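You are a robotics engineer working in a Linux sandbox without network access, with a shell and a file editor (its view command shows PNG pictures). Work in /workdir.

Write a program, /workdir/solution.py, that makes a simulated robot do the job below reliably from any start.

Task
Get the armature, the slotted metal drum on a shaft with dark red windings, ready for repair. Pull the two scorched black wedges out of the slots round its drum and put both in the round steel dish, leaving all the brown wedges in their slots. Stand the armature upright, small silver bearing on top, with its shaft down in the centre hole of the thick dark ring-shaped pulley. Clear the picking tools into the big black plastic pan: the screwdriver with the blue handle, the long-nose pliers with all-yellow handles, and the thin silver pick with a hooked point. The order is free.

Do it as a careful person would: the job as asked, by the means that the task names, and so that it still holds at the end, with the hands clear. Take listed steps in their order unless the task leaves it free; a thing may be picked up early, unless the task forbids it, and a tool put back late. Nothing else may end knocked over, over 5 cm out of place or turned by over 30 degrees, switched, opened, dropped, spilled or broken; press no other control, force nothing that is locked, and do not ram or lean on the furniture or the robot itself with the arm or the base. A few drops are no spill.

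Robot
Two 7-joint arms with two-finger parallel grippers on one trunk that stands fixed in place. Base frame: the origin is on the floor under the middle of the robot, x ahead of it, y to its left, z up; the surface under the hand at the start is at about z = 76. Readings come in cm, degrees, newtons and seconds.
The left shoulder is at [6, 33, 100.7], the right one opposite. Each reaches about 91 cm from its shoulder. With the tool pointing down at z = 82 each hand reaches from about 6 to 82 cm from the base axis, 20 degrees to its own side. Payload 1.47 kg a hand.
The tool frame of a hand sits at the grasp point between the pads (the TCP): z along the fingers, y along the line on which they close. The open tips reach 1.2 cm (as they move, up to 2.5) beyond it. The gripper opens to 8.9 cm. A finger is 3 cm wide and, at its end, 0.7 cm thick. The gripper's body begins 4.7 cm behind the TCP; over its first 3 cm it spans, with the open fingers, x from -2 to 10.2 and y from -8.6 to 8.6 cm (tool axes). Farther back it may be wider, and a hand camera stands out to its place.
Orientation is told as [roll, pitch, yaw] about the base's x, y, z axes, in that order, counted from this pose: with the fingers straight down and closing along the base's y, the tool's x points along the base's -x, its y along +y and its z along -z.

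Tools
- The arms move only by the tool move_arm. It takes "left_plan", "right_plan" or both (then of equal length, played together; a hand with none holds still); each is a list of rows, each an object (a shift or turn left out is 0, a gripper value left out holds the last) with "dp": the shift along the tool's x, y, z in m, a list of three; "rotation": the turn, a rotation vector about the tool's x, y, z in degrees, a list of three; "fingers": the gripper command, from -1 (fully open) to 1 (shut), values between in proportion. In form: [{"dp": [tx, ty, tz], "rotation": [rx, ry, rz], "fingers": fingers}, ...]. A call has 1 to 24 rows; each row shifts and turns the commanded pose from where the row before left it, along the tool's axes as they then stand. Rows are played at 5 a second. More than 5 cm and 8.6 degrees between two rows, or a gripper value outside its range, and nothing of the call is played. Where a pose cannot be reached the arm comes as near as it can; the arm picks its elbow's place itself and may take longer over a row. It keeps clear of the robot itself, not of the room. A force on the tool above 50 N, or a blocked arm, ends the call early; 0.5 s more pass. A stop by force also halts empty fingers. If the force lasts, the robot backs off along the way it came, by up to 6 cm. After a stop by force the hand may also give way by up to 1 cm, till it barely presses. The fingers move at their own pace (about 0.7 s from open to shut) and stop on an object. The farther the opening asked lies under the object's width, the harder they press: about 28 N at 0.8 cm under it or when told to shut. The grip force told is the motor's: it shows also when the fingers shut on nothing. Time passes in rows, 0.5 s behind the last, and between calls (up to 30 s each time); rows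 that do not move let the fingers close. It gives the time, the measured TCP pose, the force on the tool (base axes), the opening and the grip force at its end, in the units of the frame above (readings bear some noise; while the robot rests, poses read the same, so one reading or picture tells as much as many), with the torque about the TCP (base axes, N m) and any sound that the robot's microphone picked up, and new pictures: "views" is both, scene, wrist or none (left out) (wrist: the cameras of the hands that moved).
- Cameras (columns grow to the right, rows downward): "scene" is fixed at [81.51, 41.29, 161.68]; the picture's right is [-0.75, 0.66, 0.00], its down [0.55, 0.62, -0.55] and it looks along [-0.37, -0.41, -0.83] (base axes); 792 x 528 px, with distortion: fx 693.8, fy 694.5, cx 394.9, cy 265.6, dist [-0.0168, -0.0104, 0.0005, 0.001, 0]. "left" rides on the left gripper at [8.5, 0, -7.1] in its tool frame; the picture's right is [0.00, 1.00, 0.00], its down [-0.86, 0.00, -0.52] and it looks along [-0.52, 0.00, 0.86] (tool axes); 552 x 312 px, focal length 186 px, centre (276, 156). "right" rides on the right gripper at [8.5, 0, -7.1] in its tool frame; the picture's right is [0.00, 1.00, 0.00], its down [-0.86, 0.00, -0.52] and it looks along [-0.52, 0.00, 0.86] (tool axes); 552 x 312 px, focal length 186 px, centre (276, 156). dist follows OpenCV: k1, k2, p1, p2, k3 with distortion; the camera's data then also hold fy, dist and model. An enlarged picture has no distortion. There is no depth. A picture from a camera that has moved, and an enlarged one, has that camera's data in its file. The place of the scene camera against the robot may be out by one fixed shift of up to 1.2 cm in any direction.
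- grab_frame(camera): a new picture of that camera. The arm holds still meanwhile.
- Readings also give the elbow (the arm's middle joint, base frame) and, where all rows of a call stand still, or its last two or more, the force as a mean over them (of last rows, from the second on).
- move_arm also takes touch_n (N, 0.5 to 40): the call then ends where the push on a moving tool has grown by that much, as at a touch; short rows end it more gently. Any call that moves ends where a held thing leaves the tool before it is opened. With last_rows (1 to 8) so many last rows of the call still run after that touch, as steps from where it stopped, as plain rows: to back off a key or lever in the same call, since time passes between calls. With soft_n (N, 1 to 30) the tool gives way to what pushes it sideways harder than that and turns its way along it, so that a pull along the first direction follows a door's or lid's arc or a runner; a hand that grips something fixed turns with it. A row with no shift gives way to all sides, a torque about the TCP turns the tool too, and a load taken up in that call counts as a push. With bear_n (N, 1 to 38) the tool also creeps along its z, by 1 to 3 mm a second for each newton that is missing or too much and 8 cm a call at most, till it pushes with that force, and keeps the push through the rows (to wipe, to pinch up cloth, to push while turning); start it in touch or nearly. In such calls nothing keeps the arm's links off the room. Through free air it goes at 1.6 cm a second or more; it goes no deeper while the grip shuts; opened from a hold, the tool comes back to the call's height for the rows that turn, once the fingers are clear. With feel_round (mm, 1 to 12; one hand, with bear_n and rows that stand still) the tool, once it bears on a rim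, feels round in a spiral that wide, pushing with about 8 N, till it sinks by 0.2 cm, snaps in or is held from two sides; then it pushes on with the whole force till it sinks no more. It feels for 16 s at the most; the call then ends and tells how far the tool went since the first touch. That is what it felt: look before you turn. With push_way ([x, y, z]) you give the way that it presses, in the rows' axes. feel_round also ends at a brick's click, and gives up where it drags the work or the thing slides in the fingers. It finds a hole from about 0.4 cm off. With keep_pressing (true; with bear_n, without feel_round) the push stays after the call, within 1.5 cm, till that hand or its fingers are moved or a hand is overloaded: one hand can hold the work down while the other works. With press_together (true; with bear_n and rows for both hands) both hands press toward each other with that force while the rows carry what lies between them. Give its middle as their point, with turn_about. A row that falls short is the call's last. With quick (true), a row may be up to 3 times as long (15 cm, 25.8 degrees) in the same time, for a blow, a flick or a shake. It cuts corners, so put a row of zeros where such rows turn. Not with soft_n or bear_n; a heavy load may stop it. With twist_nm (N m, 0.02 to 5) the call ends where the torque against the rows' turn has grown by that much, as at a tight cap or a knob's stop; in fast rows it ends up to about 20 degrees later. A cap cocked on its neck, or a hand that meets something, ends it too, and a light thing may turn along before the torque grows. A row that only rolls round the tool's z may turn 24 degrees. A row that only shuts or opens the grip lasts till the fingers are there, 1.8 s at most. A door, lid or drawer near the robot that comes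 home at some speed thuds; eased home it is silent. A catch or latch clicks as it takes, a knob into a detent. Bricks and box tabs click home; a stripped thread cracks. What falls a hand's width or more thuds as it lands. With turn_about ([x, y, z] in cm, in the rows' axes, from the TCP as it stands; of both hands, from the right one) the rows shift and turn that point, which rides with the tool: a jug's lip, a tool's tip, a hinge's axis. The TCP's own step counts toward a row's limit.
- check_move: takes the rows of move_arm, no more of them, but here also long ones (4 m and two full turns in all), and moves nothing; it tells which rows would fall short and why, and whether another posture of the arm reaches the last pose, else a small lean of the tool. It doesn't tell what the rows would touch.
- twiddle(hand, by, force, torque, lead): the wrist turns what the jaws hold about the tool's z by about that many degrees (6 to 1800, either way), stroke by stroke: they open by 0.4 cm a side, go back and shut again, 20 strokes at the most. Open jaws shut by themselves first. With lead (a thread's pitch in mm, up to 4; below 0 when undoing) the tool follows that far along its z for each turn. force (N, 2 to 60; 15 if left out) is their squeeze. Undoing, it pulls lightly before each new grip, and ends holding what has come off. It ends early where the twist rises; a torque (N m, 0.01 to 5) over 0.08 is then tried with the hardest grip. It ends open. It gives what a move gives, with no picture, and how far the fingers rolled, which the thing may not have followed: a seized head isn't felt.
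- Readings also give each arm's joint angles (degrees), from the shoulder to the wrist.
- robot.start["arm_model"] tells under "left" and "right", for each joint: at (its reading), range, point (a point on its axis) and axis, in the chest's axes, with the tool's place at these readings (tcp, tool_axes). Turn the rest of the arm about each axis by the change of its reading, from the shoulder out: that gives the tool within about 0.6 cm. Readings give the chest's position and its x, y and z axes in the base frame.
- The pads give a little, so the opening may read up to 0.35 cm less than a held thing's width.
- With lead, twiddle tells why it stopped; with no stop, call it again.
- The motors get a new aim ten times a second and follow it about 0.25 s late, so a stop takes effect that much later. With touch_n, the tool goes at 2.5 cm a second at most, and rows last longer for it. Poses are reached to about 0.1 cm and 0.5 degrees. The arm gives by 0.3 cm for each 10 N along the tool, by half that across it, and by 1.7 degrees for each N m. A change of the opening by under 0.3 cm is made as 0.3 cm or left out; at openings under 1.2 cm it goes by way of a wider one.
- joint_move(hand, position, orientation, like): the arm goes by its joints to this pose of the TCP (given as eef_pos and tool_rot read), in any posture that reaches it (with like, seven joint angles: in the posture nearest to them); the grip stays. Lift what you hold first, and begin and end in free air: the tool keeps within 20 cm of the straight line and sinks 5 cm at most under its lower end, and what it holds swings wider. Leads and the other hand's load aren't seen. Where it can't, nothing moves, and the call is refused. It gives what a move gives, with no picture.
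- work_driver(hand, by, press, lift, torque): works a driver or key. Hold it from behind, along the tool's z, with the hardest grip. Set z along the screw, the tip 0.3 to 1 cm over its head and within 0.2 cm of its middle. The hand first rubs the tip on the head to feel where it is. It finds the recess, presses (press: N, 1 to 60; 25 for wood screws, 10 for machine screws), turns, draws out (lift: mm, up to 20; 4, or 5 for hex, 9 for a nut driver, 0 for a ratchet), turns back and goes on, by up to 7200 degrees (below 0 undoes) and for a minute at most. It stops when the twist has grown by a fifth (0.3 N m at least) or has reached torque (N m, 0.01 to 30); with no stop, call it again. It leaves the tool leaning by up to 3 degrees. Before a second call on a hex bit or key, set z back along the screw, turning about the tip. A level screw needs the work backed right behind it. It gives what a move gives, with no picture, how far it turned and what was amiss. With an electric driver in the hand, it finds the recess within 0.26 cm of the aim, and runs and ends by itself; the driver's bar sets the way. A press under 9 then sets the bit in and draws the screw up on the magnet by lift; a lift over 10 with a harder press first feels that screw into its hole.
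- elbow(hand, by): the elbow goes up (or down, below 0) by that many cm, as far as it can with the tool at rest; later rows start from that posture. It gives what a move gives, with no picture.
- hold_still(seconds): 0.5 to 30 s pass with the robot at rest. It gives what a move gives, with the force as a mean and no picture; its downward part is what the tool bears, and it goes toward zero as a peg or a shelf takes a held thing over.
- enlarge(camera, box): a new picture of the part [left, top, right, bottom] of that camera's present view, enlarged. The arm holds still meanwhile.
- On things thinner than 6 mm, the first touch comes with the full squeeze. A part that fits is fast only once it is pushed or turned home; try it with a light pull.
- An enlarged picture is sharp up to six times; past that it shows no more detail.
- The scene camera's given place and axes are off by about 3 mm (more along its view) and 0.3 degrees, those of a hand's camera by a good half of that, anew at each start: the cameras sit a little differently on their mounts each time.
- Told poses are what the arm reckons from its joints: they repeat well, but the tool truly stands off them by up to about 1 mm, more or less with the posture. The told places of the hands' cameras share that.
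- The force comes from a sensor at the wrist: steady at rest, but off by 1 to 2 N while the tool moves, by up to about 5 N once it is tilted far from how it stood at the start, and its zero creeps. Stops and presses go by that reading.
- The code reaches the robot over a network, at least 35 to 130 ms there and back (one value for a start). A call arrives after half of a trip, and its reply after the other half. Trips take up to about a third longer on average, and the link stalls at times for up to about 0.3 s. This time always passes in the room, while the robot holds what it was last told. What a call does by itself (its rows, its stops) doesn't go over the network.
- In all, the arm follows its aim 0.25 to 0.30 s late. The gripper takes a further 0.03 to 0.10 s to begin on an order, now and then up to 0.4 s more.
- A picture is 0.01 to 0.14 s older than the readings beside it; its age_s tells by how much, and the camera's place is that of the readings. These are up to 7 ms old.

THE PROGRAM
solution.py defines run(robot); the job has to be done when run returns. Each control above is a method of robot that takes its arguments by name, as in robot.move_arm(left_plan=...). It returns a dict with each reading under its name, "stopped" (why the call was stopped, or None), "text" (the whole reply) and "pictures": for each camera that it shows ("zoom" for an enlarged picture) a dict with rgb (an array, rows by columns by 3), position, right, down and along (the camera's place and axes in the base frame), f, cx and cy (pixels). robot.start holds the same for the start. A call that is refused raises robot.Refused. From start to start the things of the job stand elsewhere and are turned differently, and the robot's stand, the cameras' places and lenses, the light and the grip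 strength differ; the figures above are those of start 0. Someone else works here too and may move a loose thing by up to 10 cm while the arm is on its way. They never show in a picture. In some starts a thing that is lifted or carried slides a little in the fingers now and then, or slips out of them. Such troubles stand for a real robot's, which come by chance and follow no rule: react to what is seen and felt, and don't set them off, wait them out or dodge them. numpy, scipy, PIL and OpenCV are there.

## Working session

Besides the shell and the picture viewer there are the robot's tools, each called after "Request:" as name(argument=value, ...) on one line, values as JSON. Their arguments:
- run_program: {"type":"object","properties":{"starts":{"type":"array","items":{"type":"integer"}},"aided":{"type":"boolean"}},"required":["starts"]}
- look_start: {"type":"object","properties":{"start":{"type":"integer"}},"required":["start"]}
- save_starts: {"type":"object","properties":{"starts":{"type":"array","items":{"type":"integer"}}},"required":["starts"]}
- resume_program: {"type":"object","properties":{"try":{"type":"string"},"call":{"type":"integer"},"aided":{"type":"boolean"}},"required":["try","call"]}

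Start 0 reads:
time_s: 0.0
left_eef_pos: [35.89, 15.47, 113.39]
left_tool_rot: [-0.1, 0.0, -0.1]
left_ft_force: [0.0, 0.0, 0.0]
left_moment: [0.0, 0.0, 0.0]
left_grip_width: 8.88
left_finger_force: 0.1
left_joint angles: [62.0, -26.7, -22.8, 112.5, -10.0, 92.2, -139.1]
left_elbow: [3.69, 41.78, 129.09]
right_eef_pos: [44.41, -13.17, 103.23]
right_tool_rot: [-0.1, -0.1, 0.1]
right_ft_force: [0.0, 0.0, 0.0]
right_moment: [0.0, 0.0, 0.0]
right_grip_width: 8.88
right_finger_force: 0.1
right_joint angles: [57.5, -10.3, -27.7, 115.9, -5.1, 73.2, -148.5]
right_elbow: [7.7, -34.9, 130.39]
chest position: [-0.01, -0.01, 100.7]
chest axes: [[1.0, -0.0002, 0.0], [0.0002, 1.0, 0.0], [0.0, 0.0, 1.0]]
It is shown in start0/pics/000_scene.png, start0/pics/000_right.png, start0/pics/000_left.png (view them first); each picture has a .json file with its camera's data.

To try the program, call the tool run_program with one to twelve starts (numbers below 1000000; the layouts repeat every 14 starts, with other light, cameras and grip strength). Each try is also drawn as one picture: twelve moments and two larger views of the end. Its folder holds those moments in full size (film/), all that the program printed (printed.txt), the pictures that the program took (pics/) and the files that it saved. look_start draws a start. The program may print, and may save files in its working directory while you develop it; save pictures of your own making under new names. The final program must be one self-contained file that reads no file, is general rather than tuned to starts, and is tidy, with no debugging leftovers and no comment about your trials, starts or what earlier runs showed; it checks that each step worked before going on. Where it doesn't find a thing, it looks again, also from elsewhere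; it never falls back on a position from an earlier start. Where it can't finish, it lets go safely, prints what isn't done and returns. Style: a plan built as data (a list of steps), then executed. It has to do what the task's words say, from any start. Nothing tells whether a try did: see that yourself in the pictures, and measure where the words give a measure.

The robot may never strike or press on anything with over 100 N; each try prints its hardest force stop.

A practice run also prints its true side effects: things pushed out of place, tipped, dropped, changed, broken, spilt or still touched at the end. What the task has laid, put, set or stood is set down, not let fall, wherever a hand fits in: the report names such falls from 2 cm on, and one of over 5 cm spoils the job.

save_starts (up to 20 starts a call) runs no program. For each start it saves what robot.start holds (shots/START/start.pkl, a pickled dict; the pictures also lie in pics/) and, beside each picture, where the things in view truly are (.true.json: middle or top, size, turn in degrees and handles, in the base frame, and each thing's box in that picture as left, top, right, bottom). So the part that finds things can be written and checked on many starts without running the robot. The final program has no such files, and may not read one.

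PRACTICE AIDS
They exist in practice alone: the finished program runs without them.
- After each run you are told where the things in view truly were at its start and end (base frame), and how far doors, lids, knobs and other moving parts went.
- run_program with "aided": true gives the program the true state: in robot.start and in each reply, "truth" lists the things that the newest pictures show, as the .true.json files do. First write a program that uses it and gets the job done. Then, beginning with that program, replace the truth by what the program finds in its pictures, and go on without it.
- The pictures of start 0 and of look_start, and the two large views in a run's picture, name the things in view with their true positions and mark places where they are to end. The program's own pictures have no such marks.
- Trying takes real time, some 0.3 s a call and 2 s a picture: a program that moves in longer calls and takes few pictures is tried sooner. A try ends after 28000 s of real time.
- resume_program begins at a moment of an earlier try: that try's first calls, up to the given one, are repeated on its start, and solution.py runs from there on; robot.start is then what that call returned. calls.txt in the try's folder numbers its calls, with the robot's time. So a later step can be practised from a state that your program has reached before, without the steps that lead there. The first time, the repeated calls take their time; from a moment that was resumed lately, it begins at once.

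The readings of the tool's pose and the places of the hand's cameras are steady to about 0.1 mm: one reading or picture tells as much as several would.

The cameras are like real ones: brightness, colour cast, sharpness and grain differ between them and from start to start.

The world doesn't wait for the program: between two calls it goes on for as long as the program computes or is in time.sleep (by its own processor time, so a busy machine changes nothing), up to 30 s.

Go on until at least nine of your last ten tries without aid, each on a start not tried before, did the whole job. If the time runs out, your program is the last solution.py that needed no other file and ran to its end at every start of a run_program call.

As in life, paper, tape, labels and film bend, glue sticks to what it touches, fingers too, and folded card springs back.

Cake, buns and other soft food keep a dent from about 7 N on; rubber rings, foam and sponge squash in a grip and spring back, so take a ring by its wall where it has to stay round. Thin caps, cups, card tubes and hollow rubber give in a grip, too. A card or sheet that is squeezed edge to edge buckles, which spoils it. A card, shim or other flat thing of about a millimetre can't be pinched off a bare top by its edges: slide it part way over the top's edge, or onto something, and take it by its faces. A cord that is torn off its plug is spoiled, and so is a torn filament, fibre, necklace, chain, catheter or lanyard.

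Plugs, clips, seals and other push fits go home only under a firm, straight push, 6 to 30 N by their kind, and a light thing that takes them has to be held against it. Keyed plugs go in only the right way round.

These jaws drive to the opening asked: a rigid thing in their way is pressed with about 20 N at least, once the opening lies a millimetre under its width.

```bash
cd /workdir; ls -laR . | head -50; cat start0/pics/*.json; nproc; free -g; python3 -c "import cv2, scipy, numpy; print(cv2.__version__, scipy.__version__, numpy.__version__)"; pip list 2>/dev/null
```

```text
.:
total 16
drwxr-xr-x  4 agent agent 4096 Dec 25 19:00 .
drwxr-xr-x 22 root  root  4096 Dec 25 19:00 ..
drwxr-xr-x  2 agent agent 4096 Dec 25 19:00 pics
drwxr-xr-x  3 agent agent 4096 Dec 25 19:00 start0

./pics:
total 8
drwxr-xr-x 2 agent agent 4096 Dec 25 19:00 .
drwxr-xr-x 4 agent agent 4096 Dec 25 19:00 ..

./start0:
total 12
drwxr-xr-x 3 agent agent 4096 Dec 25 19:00 .
drwxr-xr-x 4 agent agent 4096 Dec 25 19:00 ..
drwxr-xr-x 2 agent agent 4096 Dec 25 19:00 pics

./start0/pics:
total 1212
drwxr-xr-x 2 agent agent   4096 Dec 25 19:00 .
drwxr-xr-x 3 agent agent   4096 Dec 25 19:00 ..
-rw-r--r-- 1 agent agent    194 Jan  1  1970 000_left.json
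-rw-r--r-- 1 agent agent 270821 Jan  1  1970 000_left.png
-rw-r--r-- 1 agent agent    193 Jan  1  1970 000_right.json
-rw-r--r-- 1 agent agent 253151 Jan  1  1970 000_right.png
-rw-r--r-- 1 agent agent    274 Jan  1  1970 000_scene.json
-rw-r--r-- 1 agent agent 689942 Jan  1  1970 000_scene.png
{"position": [27.32, 15.47, 120.47], "right": [0.002, 1.0, -0.0024], "down": [0.8551, -0.0005, 0.5184], "along": [0.5184, -0.0031, -0.8551], "f": 185.9, "cx": 276.0, "cy": 156.0, "age_s": 0.023}{"position": [36.02, -13.15, 110.26], "right": [-0.0009, 1.0, -0.001], "down": [0.855, 0.0013, 0.5187], "along": [0.5187, -0.0004, -0.855], "f": 185.9, "cx": 276.0, "cy": 156.0, "age_s": 0.034}{"position": [81.51, 41.29, 161.68], "right": [-0.7469, 0.6649, 0.0], "down": [0.5541, 0.6224, -0.5528], "along": [-0.3675, -0.4129, -0.8333], "f": 693.8, "cx": 394.9, "cy": 265.6, "fy": 694.5, "dist": [-0.0168, -0.0104, 0.0005, 0.001, 0], "model": "radial", "age_s": 0.098}2
               total        used        free      shared  buff/cache   available
Mem:               3           0           3           0           0           3
Swap:              0           0           0
4.12.0 1.16.1 2.3.5
```

View /workdir/start0/pics/000_scene.png

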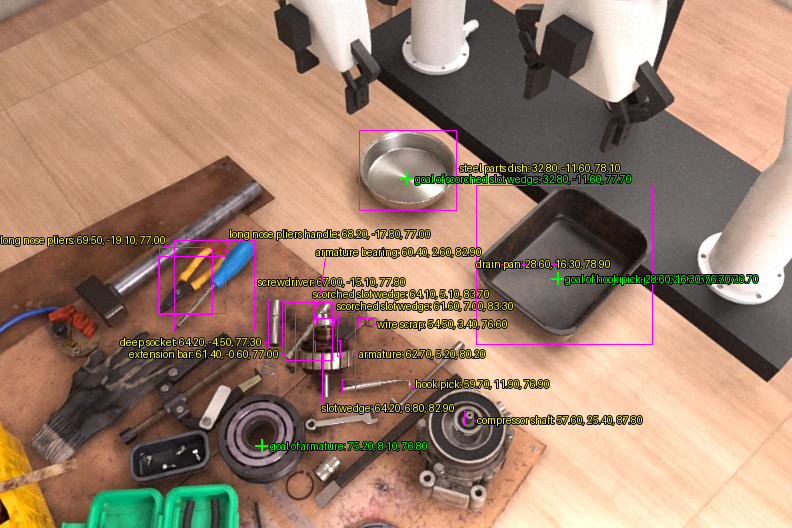

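View /workdir/start0/pics/000_right.png

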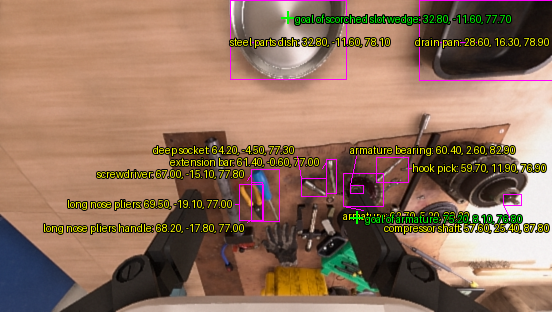

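View /workdir/start0/pics/000_left.png

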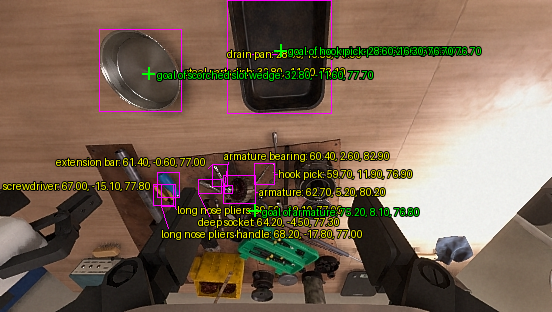

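Request:
save_starts(starts=[0,1,2,3,4,5,6,7,8,9,10,11,12,13,14,15,16,17,18,19])

```text
shots/0: start.pkl, pics/000_scene.true.json, pics/000_right.true.json, pics/000_left.true.json
shots/1: start.pkl, pics/000_scene.true.json, pics/000_right.true.json, pics/000_left.true.json
shots/2: start.pkl, pics/000_scene.true.json, pics/000_right.true.json, pics/000_left.true.json
shots/3: start.pkl, pics/000_scene.true.json, pics/000_right.true.json, pics/000_left.true.json
shots/4: start.pkl, pics/000_scene.true.json, pics/000_right.true.json, pics/000_left.true.json
shots/5: start.pkl, pics/000_scene.true.json, pics/000_right.true.json, pics/000_left.true.json
shots/6: start.pkl, pics/000_scene.true.json, pics/000_right.true.json, pics/000_left.true.json
shots/7: start.pkl, pics/000_scene.true.json, pics/000_right.true.json, pics/000_left.true.json
shots/8: start.pkl, pics/000_scene.true.json, pics/000_right.true.json, pics/000_left.true.json
shots/9: start.pkl, pics/000_scene.true.json, pics/000_right.true.json, pics/000_left.true.json
shots/10: start.pkl, pics/000_scene.true.json, pics/000_right.true.json, pics/000_left.true.json
shots/11: start.pkl, pics/000_scene.true.json, pics/000_right.true.json, pics/000_left.true.json
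shots/12: start.pkl, pics/000_scene.true.json, pics/000_right.true.json, pics/000_left.true.json
shots/13: start.pkl, pics/000_scene.true.json, pics/000_right.true.json, pics/000_left.true.json
shots/14: start.pkl, pics/000_scene.true.json, pics/000_right.true.json, pics/000_left.true.json
shots/15: start.pkl, pics/000_scene.true.json, pics/000_right.true.json, pics/000_left.true.json
shots/16: start.pkl, pics/000_scene.true.json, pics/000_right.true.json, pics/000_left.true.json
shots/17: start.pkl, pics/000_scene.true.json, pics/000_right.true.json, pics/000_left.true.json
shots/18: start.pkl, pics/000_scene.true.json, pics/000_right.true.json, pics/000_left.true.json
shots/19: start.pkl, pics/000_scene.true.json, pics/000_right.true.json, pics/000_left.true.json
```

```bash
cd /workdir; ls shots/0 shots/0/pics; cat shots/0/pics/000_scene.true.json; echo; python3 -c "
import pickle
d=pickle.load(open('shots/0/start.pkl','rb'))
for k,v in d.items():
    if k=='pictures':
        for c,p in v.items(): print(c,{a:(b if a!='rgb' else b.shape) for a,b in p.items()})
    else: print(k,v)
"
```

```text
shots/0:
pics
start.pkl

shots/0/pics:
000_left.json
000_left.png
000_left.true.json
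000_right.json
000_right.png
000_right.true.json
000_scene.json
000_scene.png
000_scene.true.json
{"time_s": 0.0, "things": [{"name": "scorched slot wedge", "centre": [64.1, 5.1, 83.7], "size": [0.4, 0.3, 2.0], "yaw": -132.0, "tilt": 53, "foot_top_z": [82.9, 84.4], "box": [313, 341, 315, 357]}, {"name": "steel parts dish", "centre": [32.8, -11.6, 78.1], "size": [15.0, 14.6, 4.2], "yaw": 37.0, "tilt": 0, "foot_top_z": [76.0, 80.2], "box": [359, 130, 456, 210]}, {"name": "scorched slot wedge", "centre": [61.6, 7.0, 83.3], "size": [0.4, 0.4, 2.0], "yaw": -132.0, "tilt": 53, "foot_top_z": [82.5, 84.0], "box": [337, 340, 340, 356]}, {"name": "armature", "centre": [62.7, 5.2, 80.2], "size": [7.6, 7.6, 11.0], "yaw": -132.0, "tilt": 53, "foot_top_z": [73.9, 86.5], "box": [295, 313, 355, 397]}, {"name": "pulley bore", "top": [75.2, 8.1, 76.8], "size": [3.5, 3.5], "yaw": -90.0}, {"name": "screwdriver", "centre": [67.0, -15.1, 77.8], "size": [15.7, 2.6, 2.6], "yaw": 17.0, "tilt": 0, "foot_top_z": [76.5, 79.1], "box": [174, 240, 254, 331]}, {"name": "drain pan", "centre": [28.6, 16.3, 78.9], "size": [22.0, 16.0, 5.8], "yaw": -176.0, "tilt": 0, "foot_top_z": [76.0, 81.8], "box": [476, 185, 652, 344]}, {"name": "long nose pliers", "centre": [69.5, -19.1, 77.0], "size": [12.1, 3.0, 1.0], "yaw": 14.0, "tilt": 0, "foot_top_z": [76.5, 77.5], "box": [159, 247, 212, 314]}, {"name": "hook pick", "centre": [59.7, 11.9, 76.9], "size": [8.9, 1.6, 0.9], "yaw": -32.0, "tilt": 0, "foot_top_z": [76.5, 77.4], "box": [342, 379, 411, 393]}, {"name": "armature bearing", "centre": [60.4, 2.6, 82.9], "moves": "turns", "axis": [-0.54, -0.59, 0.6], "pivot": [60.4, 2.6, 82.8], "now": -0.0, "shut_open": [0.0, 360.0], "box": [316, 318, 334, 325]}, {"name": "wire scrap", "centre": [54.5, 3.4, 76.6], "size": [2.5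, 0.9, 0.2], "yaw": -82.0, "tilt": 0, "foot_top_z": [76.5, 76.7], "box": [358, 318, 373, 327]}, {"name": "extension bar", "centre": [61.4, -0.6, 77.0], "size": [9.6, 1.2, 1.2], "yaw": -164.0, "tilt": 1, "foot_top_z": [76.3, 77.7], "box": [285, 302, 332, 360]}, {"name": "deep socket", "centre": [64.2, -4.5, 77.3], "size": [6.6, 1.8, 1.8], "yaw": -129.0, "tilt": 15, "foot_top_z": [76.1, 78.6], "box": [268, 299, 282, 347]}, {"name": "slot wedge", "centre": [64.2, 6.8, 82.9], "size": [0.4, 0.2, 2.0], "yaw": -132.0, "tilt": 53, "foot_top_z": [82.1, 83.7], "box": [322, 353, 323, 369]}, {"name": "compressor shaft", "centre": [57.6, 25.4, 87.8], "moves": "turns", "axis": [0.0, 0.0, 1.0], "pivot": [57.6, 25.4, 87.5], "now": -0.0, "shut_open": [0.0, 360.0], "box": [464, 411, 473, 425]}, {"name": "long nose pliers handle", "centre": [68.2, -17.8, 77.0], "moves": "turns", "axis": [0.0, 0.0, -1.0], "pivot": [71.5, -17.9, 77.0], "now": 0.0, "shut_open": [0.0, 32.0], "box": [158, 256, 225, 313]}]}
stopped None
text time_s: 0.0
left_eef_pos: [35.89, 15.47, 113.39]
left_tool_rot: [-0.1, 0.0, -0.1]
left_ft_force: [0.0, 0.0, 0.0]
left_moment: [0.0, 0.0, 0.0]
left_grip_width: 8.88
left_finger_force: 0.1
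left_joint angles: [62.0, -26.7, -22.8, 112.5, -10.0, 92.2, -139.1]
left_elbow: [3.69, 41.78, 129.09]
right_eef_pos: [44.41, -13.17, 103.23]
right_tool_rot: [-0.1, -0.1, 0.1]
right_ft_force: [0.0, 0.0, 0.0]
right_moment: [0.0, 0.0, 0.0]
right_grip_width: 8.88
right_finger_force: 0.1
right_joint angles: [57.5, -10.3, -27.7, 115.9, -5.1, 73.2, -148.5]
right_elbow: [7.7, -34.9, 130.39]
chest position: [-0.01, -0.01, 100.7]
chest axes: [[1.0, -0.0002, 0.0], [0.0002, 1.0, 0.0], [0.0, 0.0, 1.0]]
time_s 0.0
left_eef_pos [35.89, 15.47, 113.39]
left_tool_rot [-0.1, 0.0, -0.1]
left_ft_force [0.0, 0.0, 0.0]
left_moment [0.0, 0.0, 0.0]
left_grip_width 8.88
left_finger_force 0.1
left_joint angles [62.0, -26.7, -22.8, 112.5, -10.0, 92.2, -139.1]
left_elbow [3.69, 41.78, 129.09]
right_eef_pos [44.41, -13.17, 103.23]
right_tool_rot [-0.1, -0.1, 0.1]
right_ft_force [0.0, 0.0, 0.0]
right_moment [0.0, 0.0, 0.0]
right_grip_width 8.88
right_finger_force 0.1
right_joint angles [57.5, -10.3, -27.7, 115.9, -5.1, 73.2, -148.5]
right_elbow [7.7, -34.9, 130.39]
chest position [-0.01, -0.01, 100.7]
chest axes [[1.0, -0.0002, 0.0], [0.0002, 1.0, 0.0], [0.0, 0.0, 1.0]]
scene {'position': array([ 81.51,  41.29, 161.68]), 'right': array([-0.7469,  0.6649,  0.    ]), 'down': array([ 0.5541,  0.6224, -0.5528]), 'along': array([-0.3675, -0.4129, -0.8333]), 'f': 693.8, 'cx': 394.9, 'cy': 265.6, 'fy': 694.5, 'dist': array([-0.0168, -0.0104,  0.0005,  0.001 ,  0.    ]), 'model': 'radial', 'age_s': 0.098, 'rgb': (528, 792, 3)}
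right {'position': array([ 36.02, -13.15, 110.26]), 'right': array([-9.e-04,  1.e+00, -1.e-03]), 'down': array([0.855 , 0.0013, 0.5187]), 'along': array([ 5.187e-01, -4.000e-04, -8.550e-01]), 'f': 185.9, 'cx': 276.0, 'cy': 156.0, 'age_s': 0.034, 'rgb': (312, 552, 3)}
left {'position': array([ 27.32,  15.47, 120.47]), 'right': array([ 0.002 ,  1.    , -0.0024]), 'down': array([ 8.551e-01, -5.000e-04,  5.184e-01]), 'along': array([ 0.5184, -0.0031, -0.8551]), 'f': 185.9, 'cx': 276.0, 'cy': 156.0, 'age_s': 0.023, 'rgb': (312, 552, 3)}
arm_model {'left': {'at': [62.02, -26.68, -22.82, 112.51, -9.98, 92.19, -139.08], 'range': [[-175.0, 175.0], [-116.0, 118.0], [-175.0, 175.0], [-3.0, 181.0], [-175.0, 175.0], [-95.0, 178.0], [-175.0, 175.0]], 'point': [[6.0, 33.0, 0.0], [6.0, 33.0, 0.0], [-0.17, 44.62, 26.18], [3.66, 41.75, 28.35], [30.14, 20.52, 37.36], [30.14, 20.52, 37.36], [35.88, 15.51, 27.67]], 'axis': [[0.0, 0.0, -1.0], [0.8831, 0.4691, 0.0], [0.2106, -0.3965, -0.8936], [0.6514, 0.7385, -0.1741], [-0.754, 0.6556, -0.0403], [0.6562, 0.7546, -0.001], [-0.0009, 0.0021, 1.0]], 'slides': [False, False, False, False, False, False, False], 'tcp': [35.89, 15.48, 12.69], 'tool_axes': [[-1.0, 0.0015, -0.0009], [0.0015, 1.0, -0.0021], [0.0009, -0.0021, -1.0]]}, 'right': {'at': [57.45, -10.28, -27.72, 115.93, -5.07, 73.22, -148.49], 'range': [[-175.0, 175.0], [-116.0, 118.0], [-175.0, 175.0], [-3.0, 181.0], [-175.0, 175.0], [-95.0, 178.0], [-175.0, 175.0]], 'point': [[6.0, -33.0, 0.0], [6.0, -33.0, 0.0], [3.19, -37.41, 28.83], [7.71, -34.87, 29.66], [37.9, -17.12, 27.18], [37.9, -17.12, 27.18], [44.39, -13.15, 17.49]], 'axis': [[0.0, 0.0, 1.0], [-0.843, 0.538, 0.0], [-0.096, -0.1504, 0.9839], [-0.5, 0.8621, 0.083], [0.816, 0.501, -0.2882], [-0.5237, 0.8519, -0.0016], [0.0013, -0.0011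, -1.0]], 'slides': [False, False, False, False, False, False, False], 'tcp': [44.41, -13.16, 2.51], 'tool_axes': [[-1.0, -0.0012, -0.0013], [-0.0012, 1.0, -0.0011], [0.0013, -0.0011, -1.0]]}}
```

View /workdir/shots/0/pics/000_scene.png

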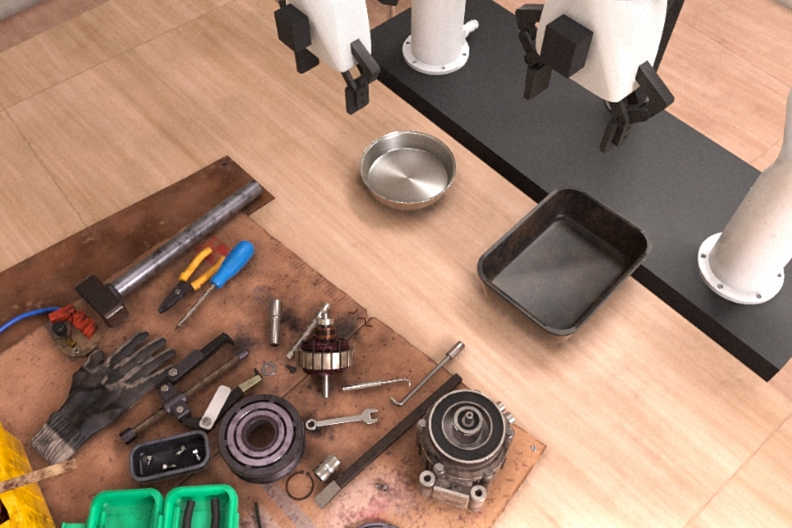

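```bash
cd /workdir; python3 -c "
import json
for s in range(20):
    d=json.load(open(f'shots/{s}/pics/000_scene.true.json'))
    c=json.load(open(f'shots/{s}/pics/000_scene.json'))
    print('==',s,c['position'],c['along'],c['f'])
    for t in d['things']:
        if t['name'] in ('armature','scorched slot wedge','pulley bore','screwdriver','long nose pliers','hook pick','drain pan','steel parts dish'):
            print('  ',t['name'],t.get('centre',t.get('top')),t.get('size'),t.get('yaw'),t.get('tilt'),t.get('foot_top_z'))
" | head -150
python3 -c "
from PIL import Image
for k in range(4):
    W=Image.new('RGB',(1584,1056))
    for i in range(4):
        W.paste(Image.open(f'shots/{k*4+i+1}/pics/000_scene.png'),((i%2)*792,(i//2)*528))
    W.save(f'pics/m{k}.png')
"
```

```text
== 0 [81.51, 41.29, 161.68] [-0.3675, -0.4129, -0.8333] 693.8
   scorched slot wedge [64.1, 5.1, 83.7] [0.4, 0.3, 2.0] -132.0 53 [82.9, 84.4]
   steel parts dish [32.8, -11.6, 78.1] [15.0, 14.6, 4.2] 37.0 0 [76.0, 80.2]
   scorched slot wedge [61.6, 7.0, 83.3] [0.4, 0.4, 2.0] -132.0 53 [82.5, 84.0]
   armature [62.7, 5.2, 80.2] [7.6, 7.6, 11.0] -132.0 53 [73.9, 86.5]
   pulley bore [75.2, 8.1, 76.8] [3.5, 3.5] -90.0 None None
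   screwdriver [67.0, -15.1, 77.8] [15.7, 2.6, 2.6] 17.0 0 [76.5, 79.1]
   drain pan [28.6, 16.3, 78.9] [22.0, 16.0, 5.8] -176.0 0 [76.0, 81.8]
   long nose pliers [69.5, -19.1, 77.0] [12.1, 3.0, 1.0] 14.0 0 [76.5, 77.5]
   hook pick [59.7, 11.9, 76.9] [8.9, 1.6, 0.9] -32.0 0 [76.5, 77.4]
== 1 [116.52, 16.11, 128.33] [-0.8064, -0.3411, -0.4831] 575.9
   scorched slot wedge [64.1, 0.1, 83.7] [0.4, 0.3, 2.0] -132.0 53 [82.9, 84.4]
   steel parts dish [31.1, -40.3, 78.1] [15.0, 14.6, 4.2] -18.0 0 [76.0, 80.2]
   scorched slot wedge [61.6, 2.0, 83.3] [0.4, 0.4, 2.0] -132.0 53 [82.5, 84.0]
   armature [62.7, 0.2, 80.2] [7.6, 7.6, 11.0] -132.0 53 [73.9, 86.5]
   pulley bore [75.2, 3.1, 76.8] [3.5, 3.5] -90.0 None None
   screwdriver [67.0, -20.1, 77.8] [15.7, 2.6, 2.6] 17.0 0 [76.5, 79.1]
   drain pan [30.7, -9.6, 78.9] [22.0, 16.0, 5.8] -2.0 0 [76.0, 81.8]
   long nose pliers [69.5, -24.1, 77.0] [12.1, 3.0, 1.0] 14.0 0 [76.5, 77.5]
   hook pick [59.7, 6.9, 76.9] [8.9, 1.6, 0.9] -32.0 0 [76.5, 77.4]
== 2 [116.51, -3.08, 145.47] [-0.7287, 0.0554, -0.6826] 669.0
   scorched slot wedge [64.1, 5.1, 83.7] [0.4, 0.3, 2.0] -132.0 53 [82.9, 84.4]
   steel parts dish [35.9, -14.0, 78.1] [15.0, 14.6, 4.2] -19.0 0 [76.0, 80.2]
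   scorched slot wedge [61.6, 7.0, 83.3] [0.4, 0.4, 2.0] -132.0 53 [82.5, 84.0]
   armature [62.7, 5.2, 80.2] [7.6, 7.6, 11.0] -132.0 53 [73.9, 86.5]
   pulley bore [75.2, 8.1, 76.8] [3.5, 3.5] -90.0 None None
   screwdriver [67.0, -15.1, 77.8] [15.7, 2.6, 2.6] 17.0 0 [76.5, 79.1]
   drain pan [31.1, 25.3, 78.9] [22.0, 16.0, 5.8] 52.0 0 [76.0, 81.8]
   long nose pliers [69.5, -19.1, 77.0] [12.1, 3.0, 1.0] 14.0 0 [76.5, 77.5]
   hook pick [59.7, 11.9, 76.9] [8.9, 1.6, 0.9] -32.0 0 [76.5, 77.4]
== 3 [97.07, 56.31, 143.92] [-0.5736, -0.6125, -0.5438] 693.8
   scorched slot wedge [64.1, -4.9, 83.7] [0.4, 0.3, 2.0] -132.0 53 [82.9, 84.4]
   steel parts dish [34.4, -23.5, 78.1] [15.0, 14.6, 4.2] -46.0 0 [76.0, 80.2]
   scorched slot wedge [61.6, -3.0, 83.3] [0.4, 0.4, 2.0] -132.0 53 [82.5, 84.0]
   armature [62.7, -4.8, 80.2] [7.6, 7.6, 11.0] -132.0 53 [73.9, 86.5]
   pulley bore [75.2, -1.9, 76.8] [3.5, 3.5] -90.0 None None
   screwdriver [67.0, -25.1, 77.8] [15.7, 2.6, 2.6] 17.0 0 [76.5, 79.1]
   drain pan [33.3, 24.6, 78.9] [22.0, 16.0, 5.8] -89.0 0 [76.0, 81.8]
   long nose pliers [69.5, -29.1, 77.0] [12.1, 3.0, 1.0] 14.0 0 [76.5, 77.5]
   hook pick [59.7, 1.9, 76.9] [8.9, 1.6, 0.9] -32.0 0 [76.5, 77.4]
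== 4 [80.63, 53.85, 160.99] [-0.3971, -0.5176, -0.7579] 693.8
   scorched slot wedge [64.1, 5.1, 83.7] [0.4, 0.3, 2.0] -132.0 53 [82.9, 84.4]
   steel parts dish [39.5, -8.4, 78.1] [15.0, 14.6, 4.2] 104.0 0 [76.0, 80.2]
   scorched slot wedge [61.6, 7.0, 83.3] [0.4, 0.4, 2.0] -132.0 53 [82.5, 84.0]
   armature [62.7, 5.2, 80.2] [7.6, 7.6, 11.0] -132.0 53 [73.9, 86.5]
   pulley bore [75.2, 8.1, 76.8] [3.5, 3.5] -90.0 None None
   screwdriver [67.0, -15.1, 77.8] [15.7, 2.6, 2.6] 17.0 0 [76.5, 79.1]
   drain pan [28.7, 25.3, 78.9] [22.0, 16.0, 5.8] -93.0 0 [76.0, 81.8]
   long nose pliers [69.5, -19.1, 77.0] [12.1, 3.0, 1.0] 14.0 0 [76.5, 77.5]
   hook pick [59.7, 11.9, 76.9] [8.9, 1.6, 0.9] -32.0 0 [76.5, 77.4]
== 5 [66.8, 34.63, 161.24] [-0.1809, -0.4659, -0.8662] 685.5
   scorched slot wedge [69.1, 5.1, 83.7] [0.4, 0.3, 2.0] -132.0 53 [82.9, 84.4]
   steel parts dish [45.3, -31.9, 78.1] [15.0, 14.6, 4.2] -3.0 0 [76.0, 80.2]
   scorched slot wedge [66.6, 7.0, 83.3] [0.4, 0.4, 2.0] -132.0 53 [82.5, 84.0]
   armature [67.7, 5.2, 80.2] [7.6, 7.6, 11.0] -132.0 53 [73.9, 86.5]
   pulley bore [80.2, 8.1, 76.8] [3.5, 3.5] -90.0 None None
   screwdriver [72.0, -15.1, 77.8] [15.7, 2.6, 2.6] 17.0 0 [76.5, 79.1]
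   drain pan [34.1, -4.2, 78.9] [22.0, 16.0, 5.8] -75.0 0 [76.0, 81.8]
   long nose pliers [74.5, -19.1, 77.0] [12.1, 3.0, 1.0] 14.0 0 [76.5, 77.5]
   hook pick [64.7, 11.9, 76.9] [8.9, 1.6, 0.9] -32.0 0 [76.5, 77.4]
== 6 [57.52, 1.58, 176.64] [-0.0543, -0.0615, -0.9966] 693.8
   scorched slot wedge [64.1, 5.2, 83.7] [0.4, 0.3, 2.0] -132.0 53 [82.9, 84.4]
   steel parts dish [36.8, -12.0, 78.1] [15.0, 14.6, 4.2] 7.0 0 [76.0, 80.2]
   scorched slot wedge [61.6, 7.0, 83.3] [0.4, 0.4, 2.0] -132.0 53 [82.5, 84.0]
   armature [62.7, 5.2, 80.2] [7.6, 7.6, 11.0] -132.0 53 [73.9, 86.5]
   pulley bore [75.2, 8.1, 76.8] [3.5, 3.5] -90.0 None None
   screwdriver [67.0, -15.1, 77.8] [15.7, 2.6, 2.6] 17.0 0 [76.5, 79.1]
   drain pan [33.5, 12.3, 78.9] [22.0, 16.0, 5.8] -80.0 0 [76.0, 81.8]
   long nose pliers [69.5, -19.1, 77.0] [12.1, 3.0, 1.0] 14.0 0 [76.5, 77.5]
   hook pick [59.7, 11.9, 76.9] [8.9, 1.6, 0.9] -32.0 0 [76.5, 77.4]
== 7 [69.58, 50.82, 161.11] [-0.3138, -0.5643, -0.7636] 693.8
   scorched slot wedge [64.1, 0.1, 83.7] [0.4, 0.3, 2.0] -132.0 53 [82.9, 84.4]
   steel parts dish [38.5, -24.5, 78.1] [15.0, 14.6, 4.2] -83.0 0 [76.0, 80.2]
   scorched slot wedge [61.6, 2.0, 83.3] [0.4, 0.4, 2.0] -132.0 53 [82.5, 84.0]
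   armature [62.7, 0.2, 80.2] [7.6, 7.6, 11.0] -132.0 53 [73.9, 86.5]
   pulley bore [75.2, 3.1, 76.8] [3.5, 3.5] -90.0 None None
   screwdriver [67.0, -20.1, 77.8] [15.7, 2.6, 2.6] 17.0 0 [76.5, 79.1]
   drain pan [30.8, 20.9, 78.9] [22.0, 16.0, 5.8] -163.0 0 [76.0, 81.8]
   long nose pliers [69.5, -24.1, 77.0] [12.1, 3.0, 1.0] 14.0 0 [76.5, 77.5]
   hook pick [59.7, 6.9, 76.9] [8.9, 1.6, 0.9] -32.0 0 [76.5, 77.4]
== 8 [109.51, 6.3, 151.11] [-0.6762, -0.0803, -0.7323] 620.8
   scorched slot wedge [64.1, 5.2, 83.7] [0.4, 0.3, 2.0] -132.0 53 [82.9, 84.4]
   steel parts dish [33.1, -14.8, 78.1] [15.0, 14.6, 4.2] 59.0 0 [76.0, 80.2]
   scorched slot wedge [61.6, 7.0, 83.3] [0.4, 0.4, 2.0] -132.0 53 [82.5, 84.0]
   armature [62.7, 5.2, 80.2] [7.6, 7.6, 11.0] -132.0 53 [73.9, 86.5]
   pulley bore [75.2, 8.1, 76.8] [3.5, 3.5] -90.0 None None
   screwdriver [67.0, -15.1, 77.8] [15.7, 2.6, 2.6] 17.0 0 [76.5, 79.1]
   drain pan [27.7, 17.6, 78.9] [22.0, 16.0, 5.8] -84.0 0 [76.0, 81.8]
   long nose pliers [69.5, -19.1, 77.0] [12.1, 3.0, 1.0] 14.0 0 [76.5, 77.5]
   hook pick [59.7, 11.9, 76.9] [8.9, 1.6, 0.9] -32.0 0 [76.5, 77.4]
== 9 [117.52, 19.69, 151.94] [-0.7209, -0.136, -0.6796] 676.9
   scorched slot wedge [64.1, 5.1, 83.7] [0.4, 0.3, 2.0] -132.0 53 [82.9, 84.4]
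   steel parts dish [38.9, -19.1, 78.1] [15.0, 14.6, 4.2] -174.0 0 [76.0, 80.2]
   scorched slot wedge [61.6, 7.0, 83.3] [0.4, 0.4, 2.0] -132.0 53 [82.5, 84.0]
   armature [62.7, 5.2, 80.2] [7.6, 7.6, 11.0] -132.0 53 [73.9, 86.5]
   pulley bore [75.2, 8.1, 76.8] [3.5, 3.5] -90.0 None None
   screwdriver [67.0, -15.1, 77.8] [15.7, 2.6, 2.6] 17.0 0 [76.5, 79.1]
   drain pan [29.0, 33.1, 78.9] [22.0, 16.0, 5.8] -111.0 0 [76.0, 81.8]
   long nose pliers [69.5, -19.1, 77.0] [12.1, 3.0, 1.0] 14.0 0 [76.5, 77.5]
   hook pick [59.7, 11.9, 76.9] [8.9, 1.6, 0.9] -32.0 0 [76.5, 77.4]
== 10 [110.27, 30.46, 172.7] [-0.5716, -0.1732, -0.802] 662.4
   steel parts dish [43.1, -28.2, 78.1] [15.0, 14.6, 4.2] -20.0 0 [76.0, 80.2]
   scorched slot wedge [66.6, 12.0, 83.3] [0.4, 0.4, 2.0] -132.0 53 [82.5, 84.0]
   armature [67.7, 10.2, 80.2] [7.6, 7.6, 11.0] -132.0 53 [73.9, 86.5]
   pulley bore [80.2, 13.1, 76.8] [3.5, 3.5] -90.0 None None
   screwdriver [72.0, -10.1, 77.8] [15.7, 2.6, 2.6] 17.0 0 [76.5, 79.1]
   drain pan [36.2, 40.8, 78.9] [22.0, 16.0, 5.8] -50.0 0 [76.0, 81.8]
   long nose pliers [74.5, -14.1, 77.0] [12.1, 3.0, 1.0] 14.0 0 [76.5, 77.5]
   hook pick [64.7, 16.9, 76.9] [8.9, 1.6, 0.9] -32.0 0 [76.5, 77.4]
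== 11 [118.01, 23.21, 125.61] [-0.7877, -0.4043, -0.4649] 579.7
   scorched slot wedge [69.1, 0.1, 83.7] [0.4, 0.3, 2.0] -132.0 53 [82.9, 84.4]
   steel parts dish [40.1, -37.0, 78.1] [15.0, 14.6, 4.2] 112.0 0 [76.0, 80.2]
   scorched slot wedge [66.6, 2.0, 83.3] [0.4, 0.4, 2.0] -132.0 53 [82.5, 84.0]
   armature [67.7, 0.2, 80.2] [7.6, 7.6, 11.0] -132.0 53 [73.9, 86.5]
   pulley bore [80.2, 3.1, 76.8] [3.5, 3.5] -90.0 None None
   screwdriver [72.0, -20.1, 77.8] [15.7, 2.6, 2.6] 17.0 0 [76.5, 79.1]
   drain pan [35.0, -7.5, 78.9] [22.0, 16.0, 5.8] -60.0 0 [76.0, 81.8]
   long nose pliers [74.5, -24.1, 77.0] [12.1, 3.0, 1.0] 14.0 0 [76.5, 77.5]
   hook pick [64.7, 6.9, 76.9] [8.9, 1.6, 0.9] -32.0 0 [76.5, 77.4]
== 12 [117.87, -3.05, 145.37] [-0.7271, -0.086, -0.6811] 693.8
   scorched slot wedge [64.1, 0.1, 83.7] [0.4, 0.3, 2.0] -132.0 53 [82.9, 84.4]
   steel parts dish [32.1, -38.9, 78.1] [15.0, 14.6, 4.2] 85.0 0 [76.0, 80.2]
   scorched slot wedge [61.6, 2.0, 83.3] [0.4, 0.4, 2.0] -132.0 53 [82.5, 84.0]
   armature [62.7, 0.2, 80.2] [7.6, 7.6, 11.0] -132.0 53 [73.9, 86.5]
   pulley bore [75.2, 3.1, 76.8] [3.5, 3.5] -90.0 None None
   screwdriver [67.0, -20.1, 77.8] [15.7, 2.6, 2.6] 17.0 0 [76.5, 79.1]
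   drain pan [33.7, 6.3, 78.9] [22.0, 16.0, 5.8] -72.0 0 [76.0, 81.8]
   long nose pliers [69.5, -24.1, 77.0] [12.1, 3.0, 1.0] 14.0 0 [76.5, 77.5]
   hook pick [59.7, 6.9, 76.9] [8.9, 1.6, 0.9] -32.0 0 [76.5, 77.4]
== 13 [110.93, 35.46, 158.17] [-0.6404, -0.3018, -0.7062] 689.8
   scorched slot wedge [64.1, 5.1, 83.7] [0.4, 0.3, 2.0] -132.0 53 [82.9, 84.4]
   steel parts dish [42.2, -38.0, 78.1] [15.0, 14.6, 4.2] -90.0 0 [76.0, 80.2]
   scorched slot wedge [61.6, 7.0, 83.3] [0.4, 0.4, 2.0] -132.0 53 [82.5, 84.0]
   armature [62.7, 5.2, 80.2] [7.6, 7.6, 11.0] -132.0 53 [73.9, 86.5]
   pulley bore [75.2, 8.1, 76.8] [3.5, 3.5] -90.0 None None
   screwdriver [67.0, -15.1, 77.8] [15.7, 2.6, 2.6] 17.0 0 [76.5, 79.1]
   drain pan [33.1, 28.7, 78.9] [22.0, 16.0, 5.8] -75.0 0 [76.0, 81.8]
   long nose pliers [69.5, -19.1, 77.0] [12.1, 3.0, 1.0] 14.0 0 [76.5, 77.5]
   hook pick [59.7, 11.9, 76.9] [8.9, 1.6, 0.9] -32.0 0 [76.5, 77.4]
== 14 [112.7, 6.25, 147.33] [-0.7126, -0.1043, -0.6938] 619.9
   scorched slot wedge [64.1, 5.1, 83.7] [0.4, 0.3, 2.0] -132.0 53 [82.9, 84.4]
   steel parts dish [32.8, -11.6, 78.1] [15.0, 14.6, 4.2] 37.0 0 [76.0, 80.2]
   scorched slot wedge [61.6, 7.0, 83.3] [0.4, 0.4, 2.0] -132.0 53 [82.5, 84.0]
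   armature [62.7, 5.2, 80.2] [7.6, 7.6, 11.0] -132.0 53 [73.9, 86.5]
   pulley bore [75.2, 8.1, 76.8] [3.5, 3.5] -90.0 None None
   screwdriver [67.0, -15.1, 77.8] [15.7, 2.6, 2.6] 17.0 0 [76.5, 79.1]
   drain pan [28.6, 16.3, 78.9] [22.0, 16.0, 5.8] -176.0 0 [76.0, 81.8]
   long nose pliers [69.5, -19.1, 77.0] [12.1, 3.0, 1.0] 14.0 0 [76.5, 77.5]
   hook pick [59.7, 11.9, 76.9] [8.9, 1.6, 0.9] -32.0 0 [76.5, 77.4]
== 15 [97.49, -19.55, 162.75] [-0.5448, 0.0341, -0.8379] 592.6
```

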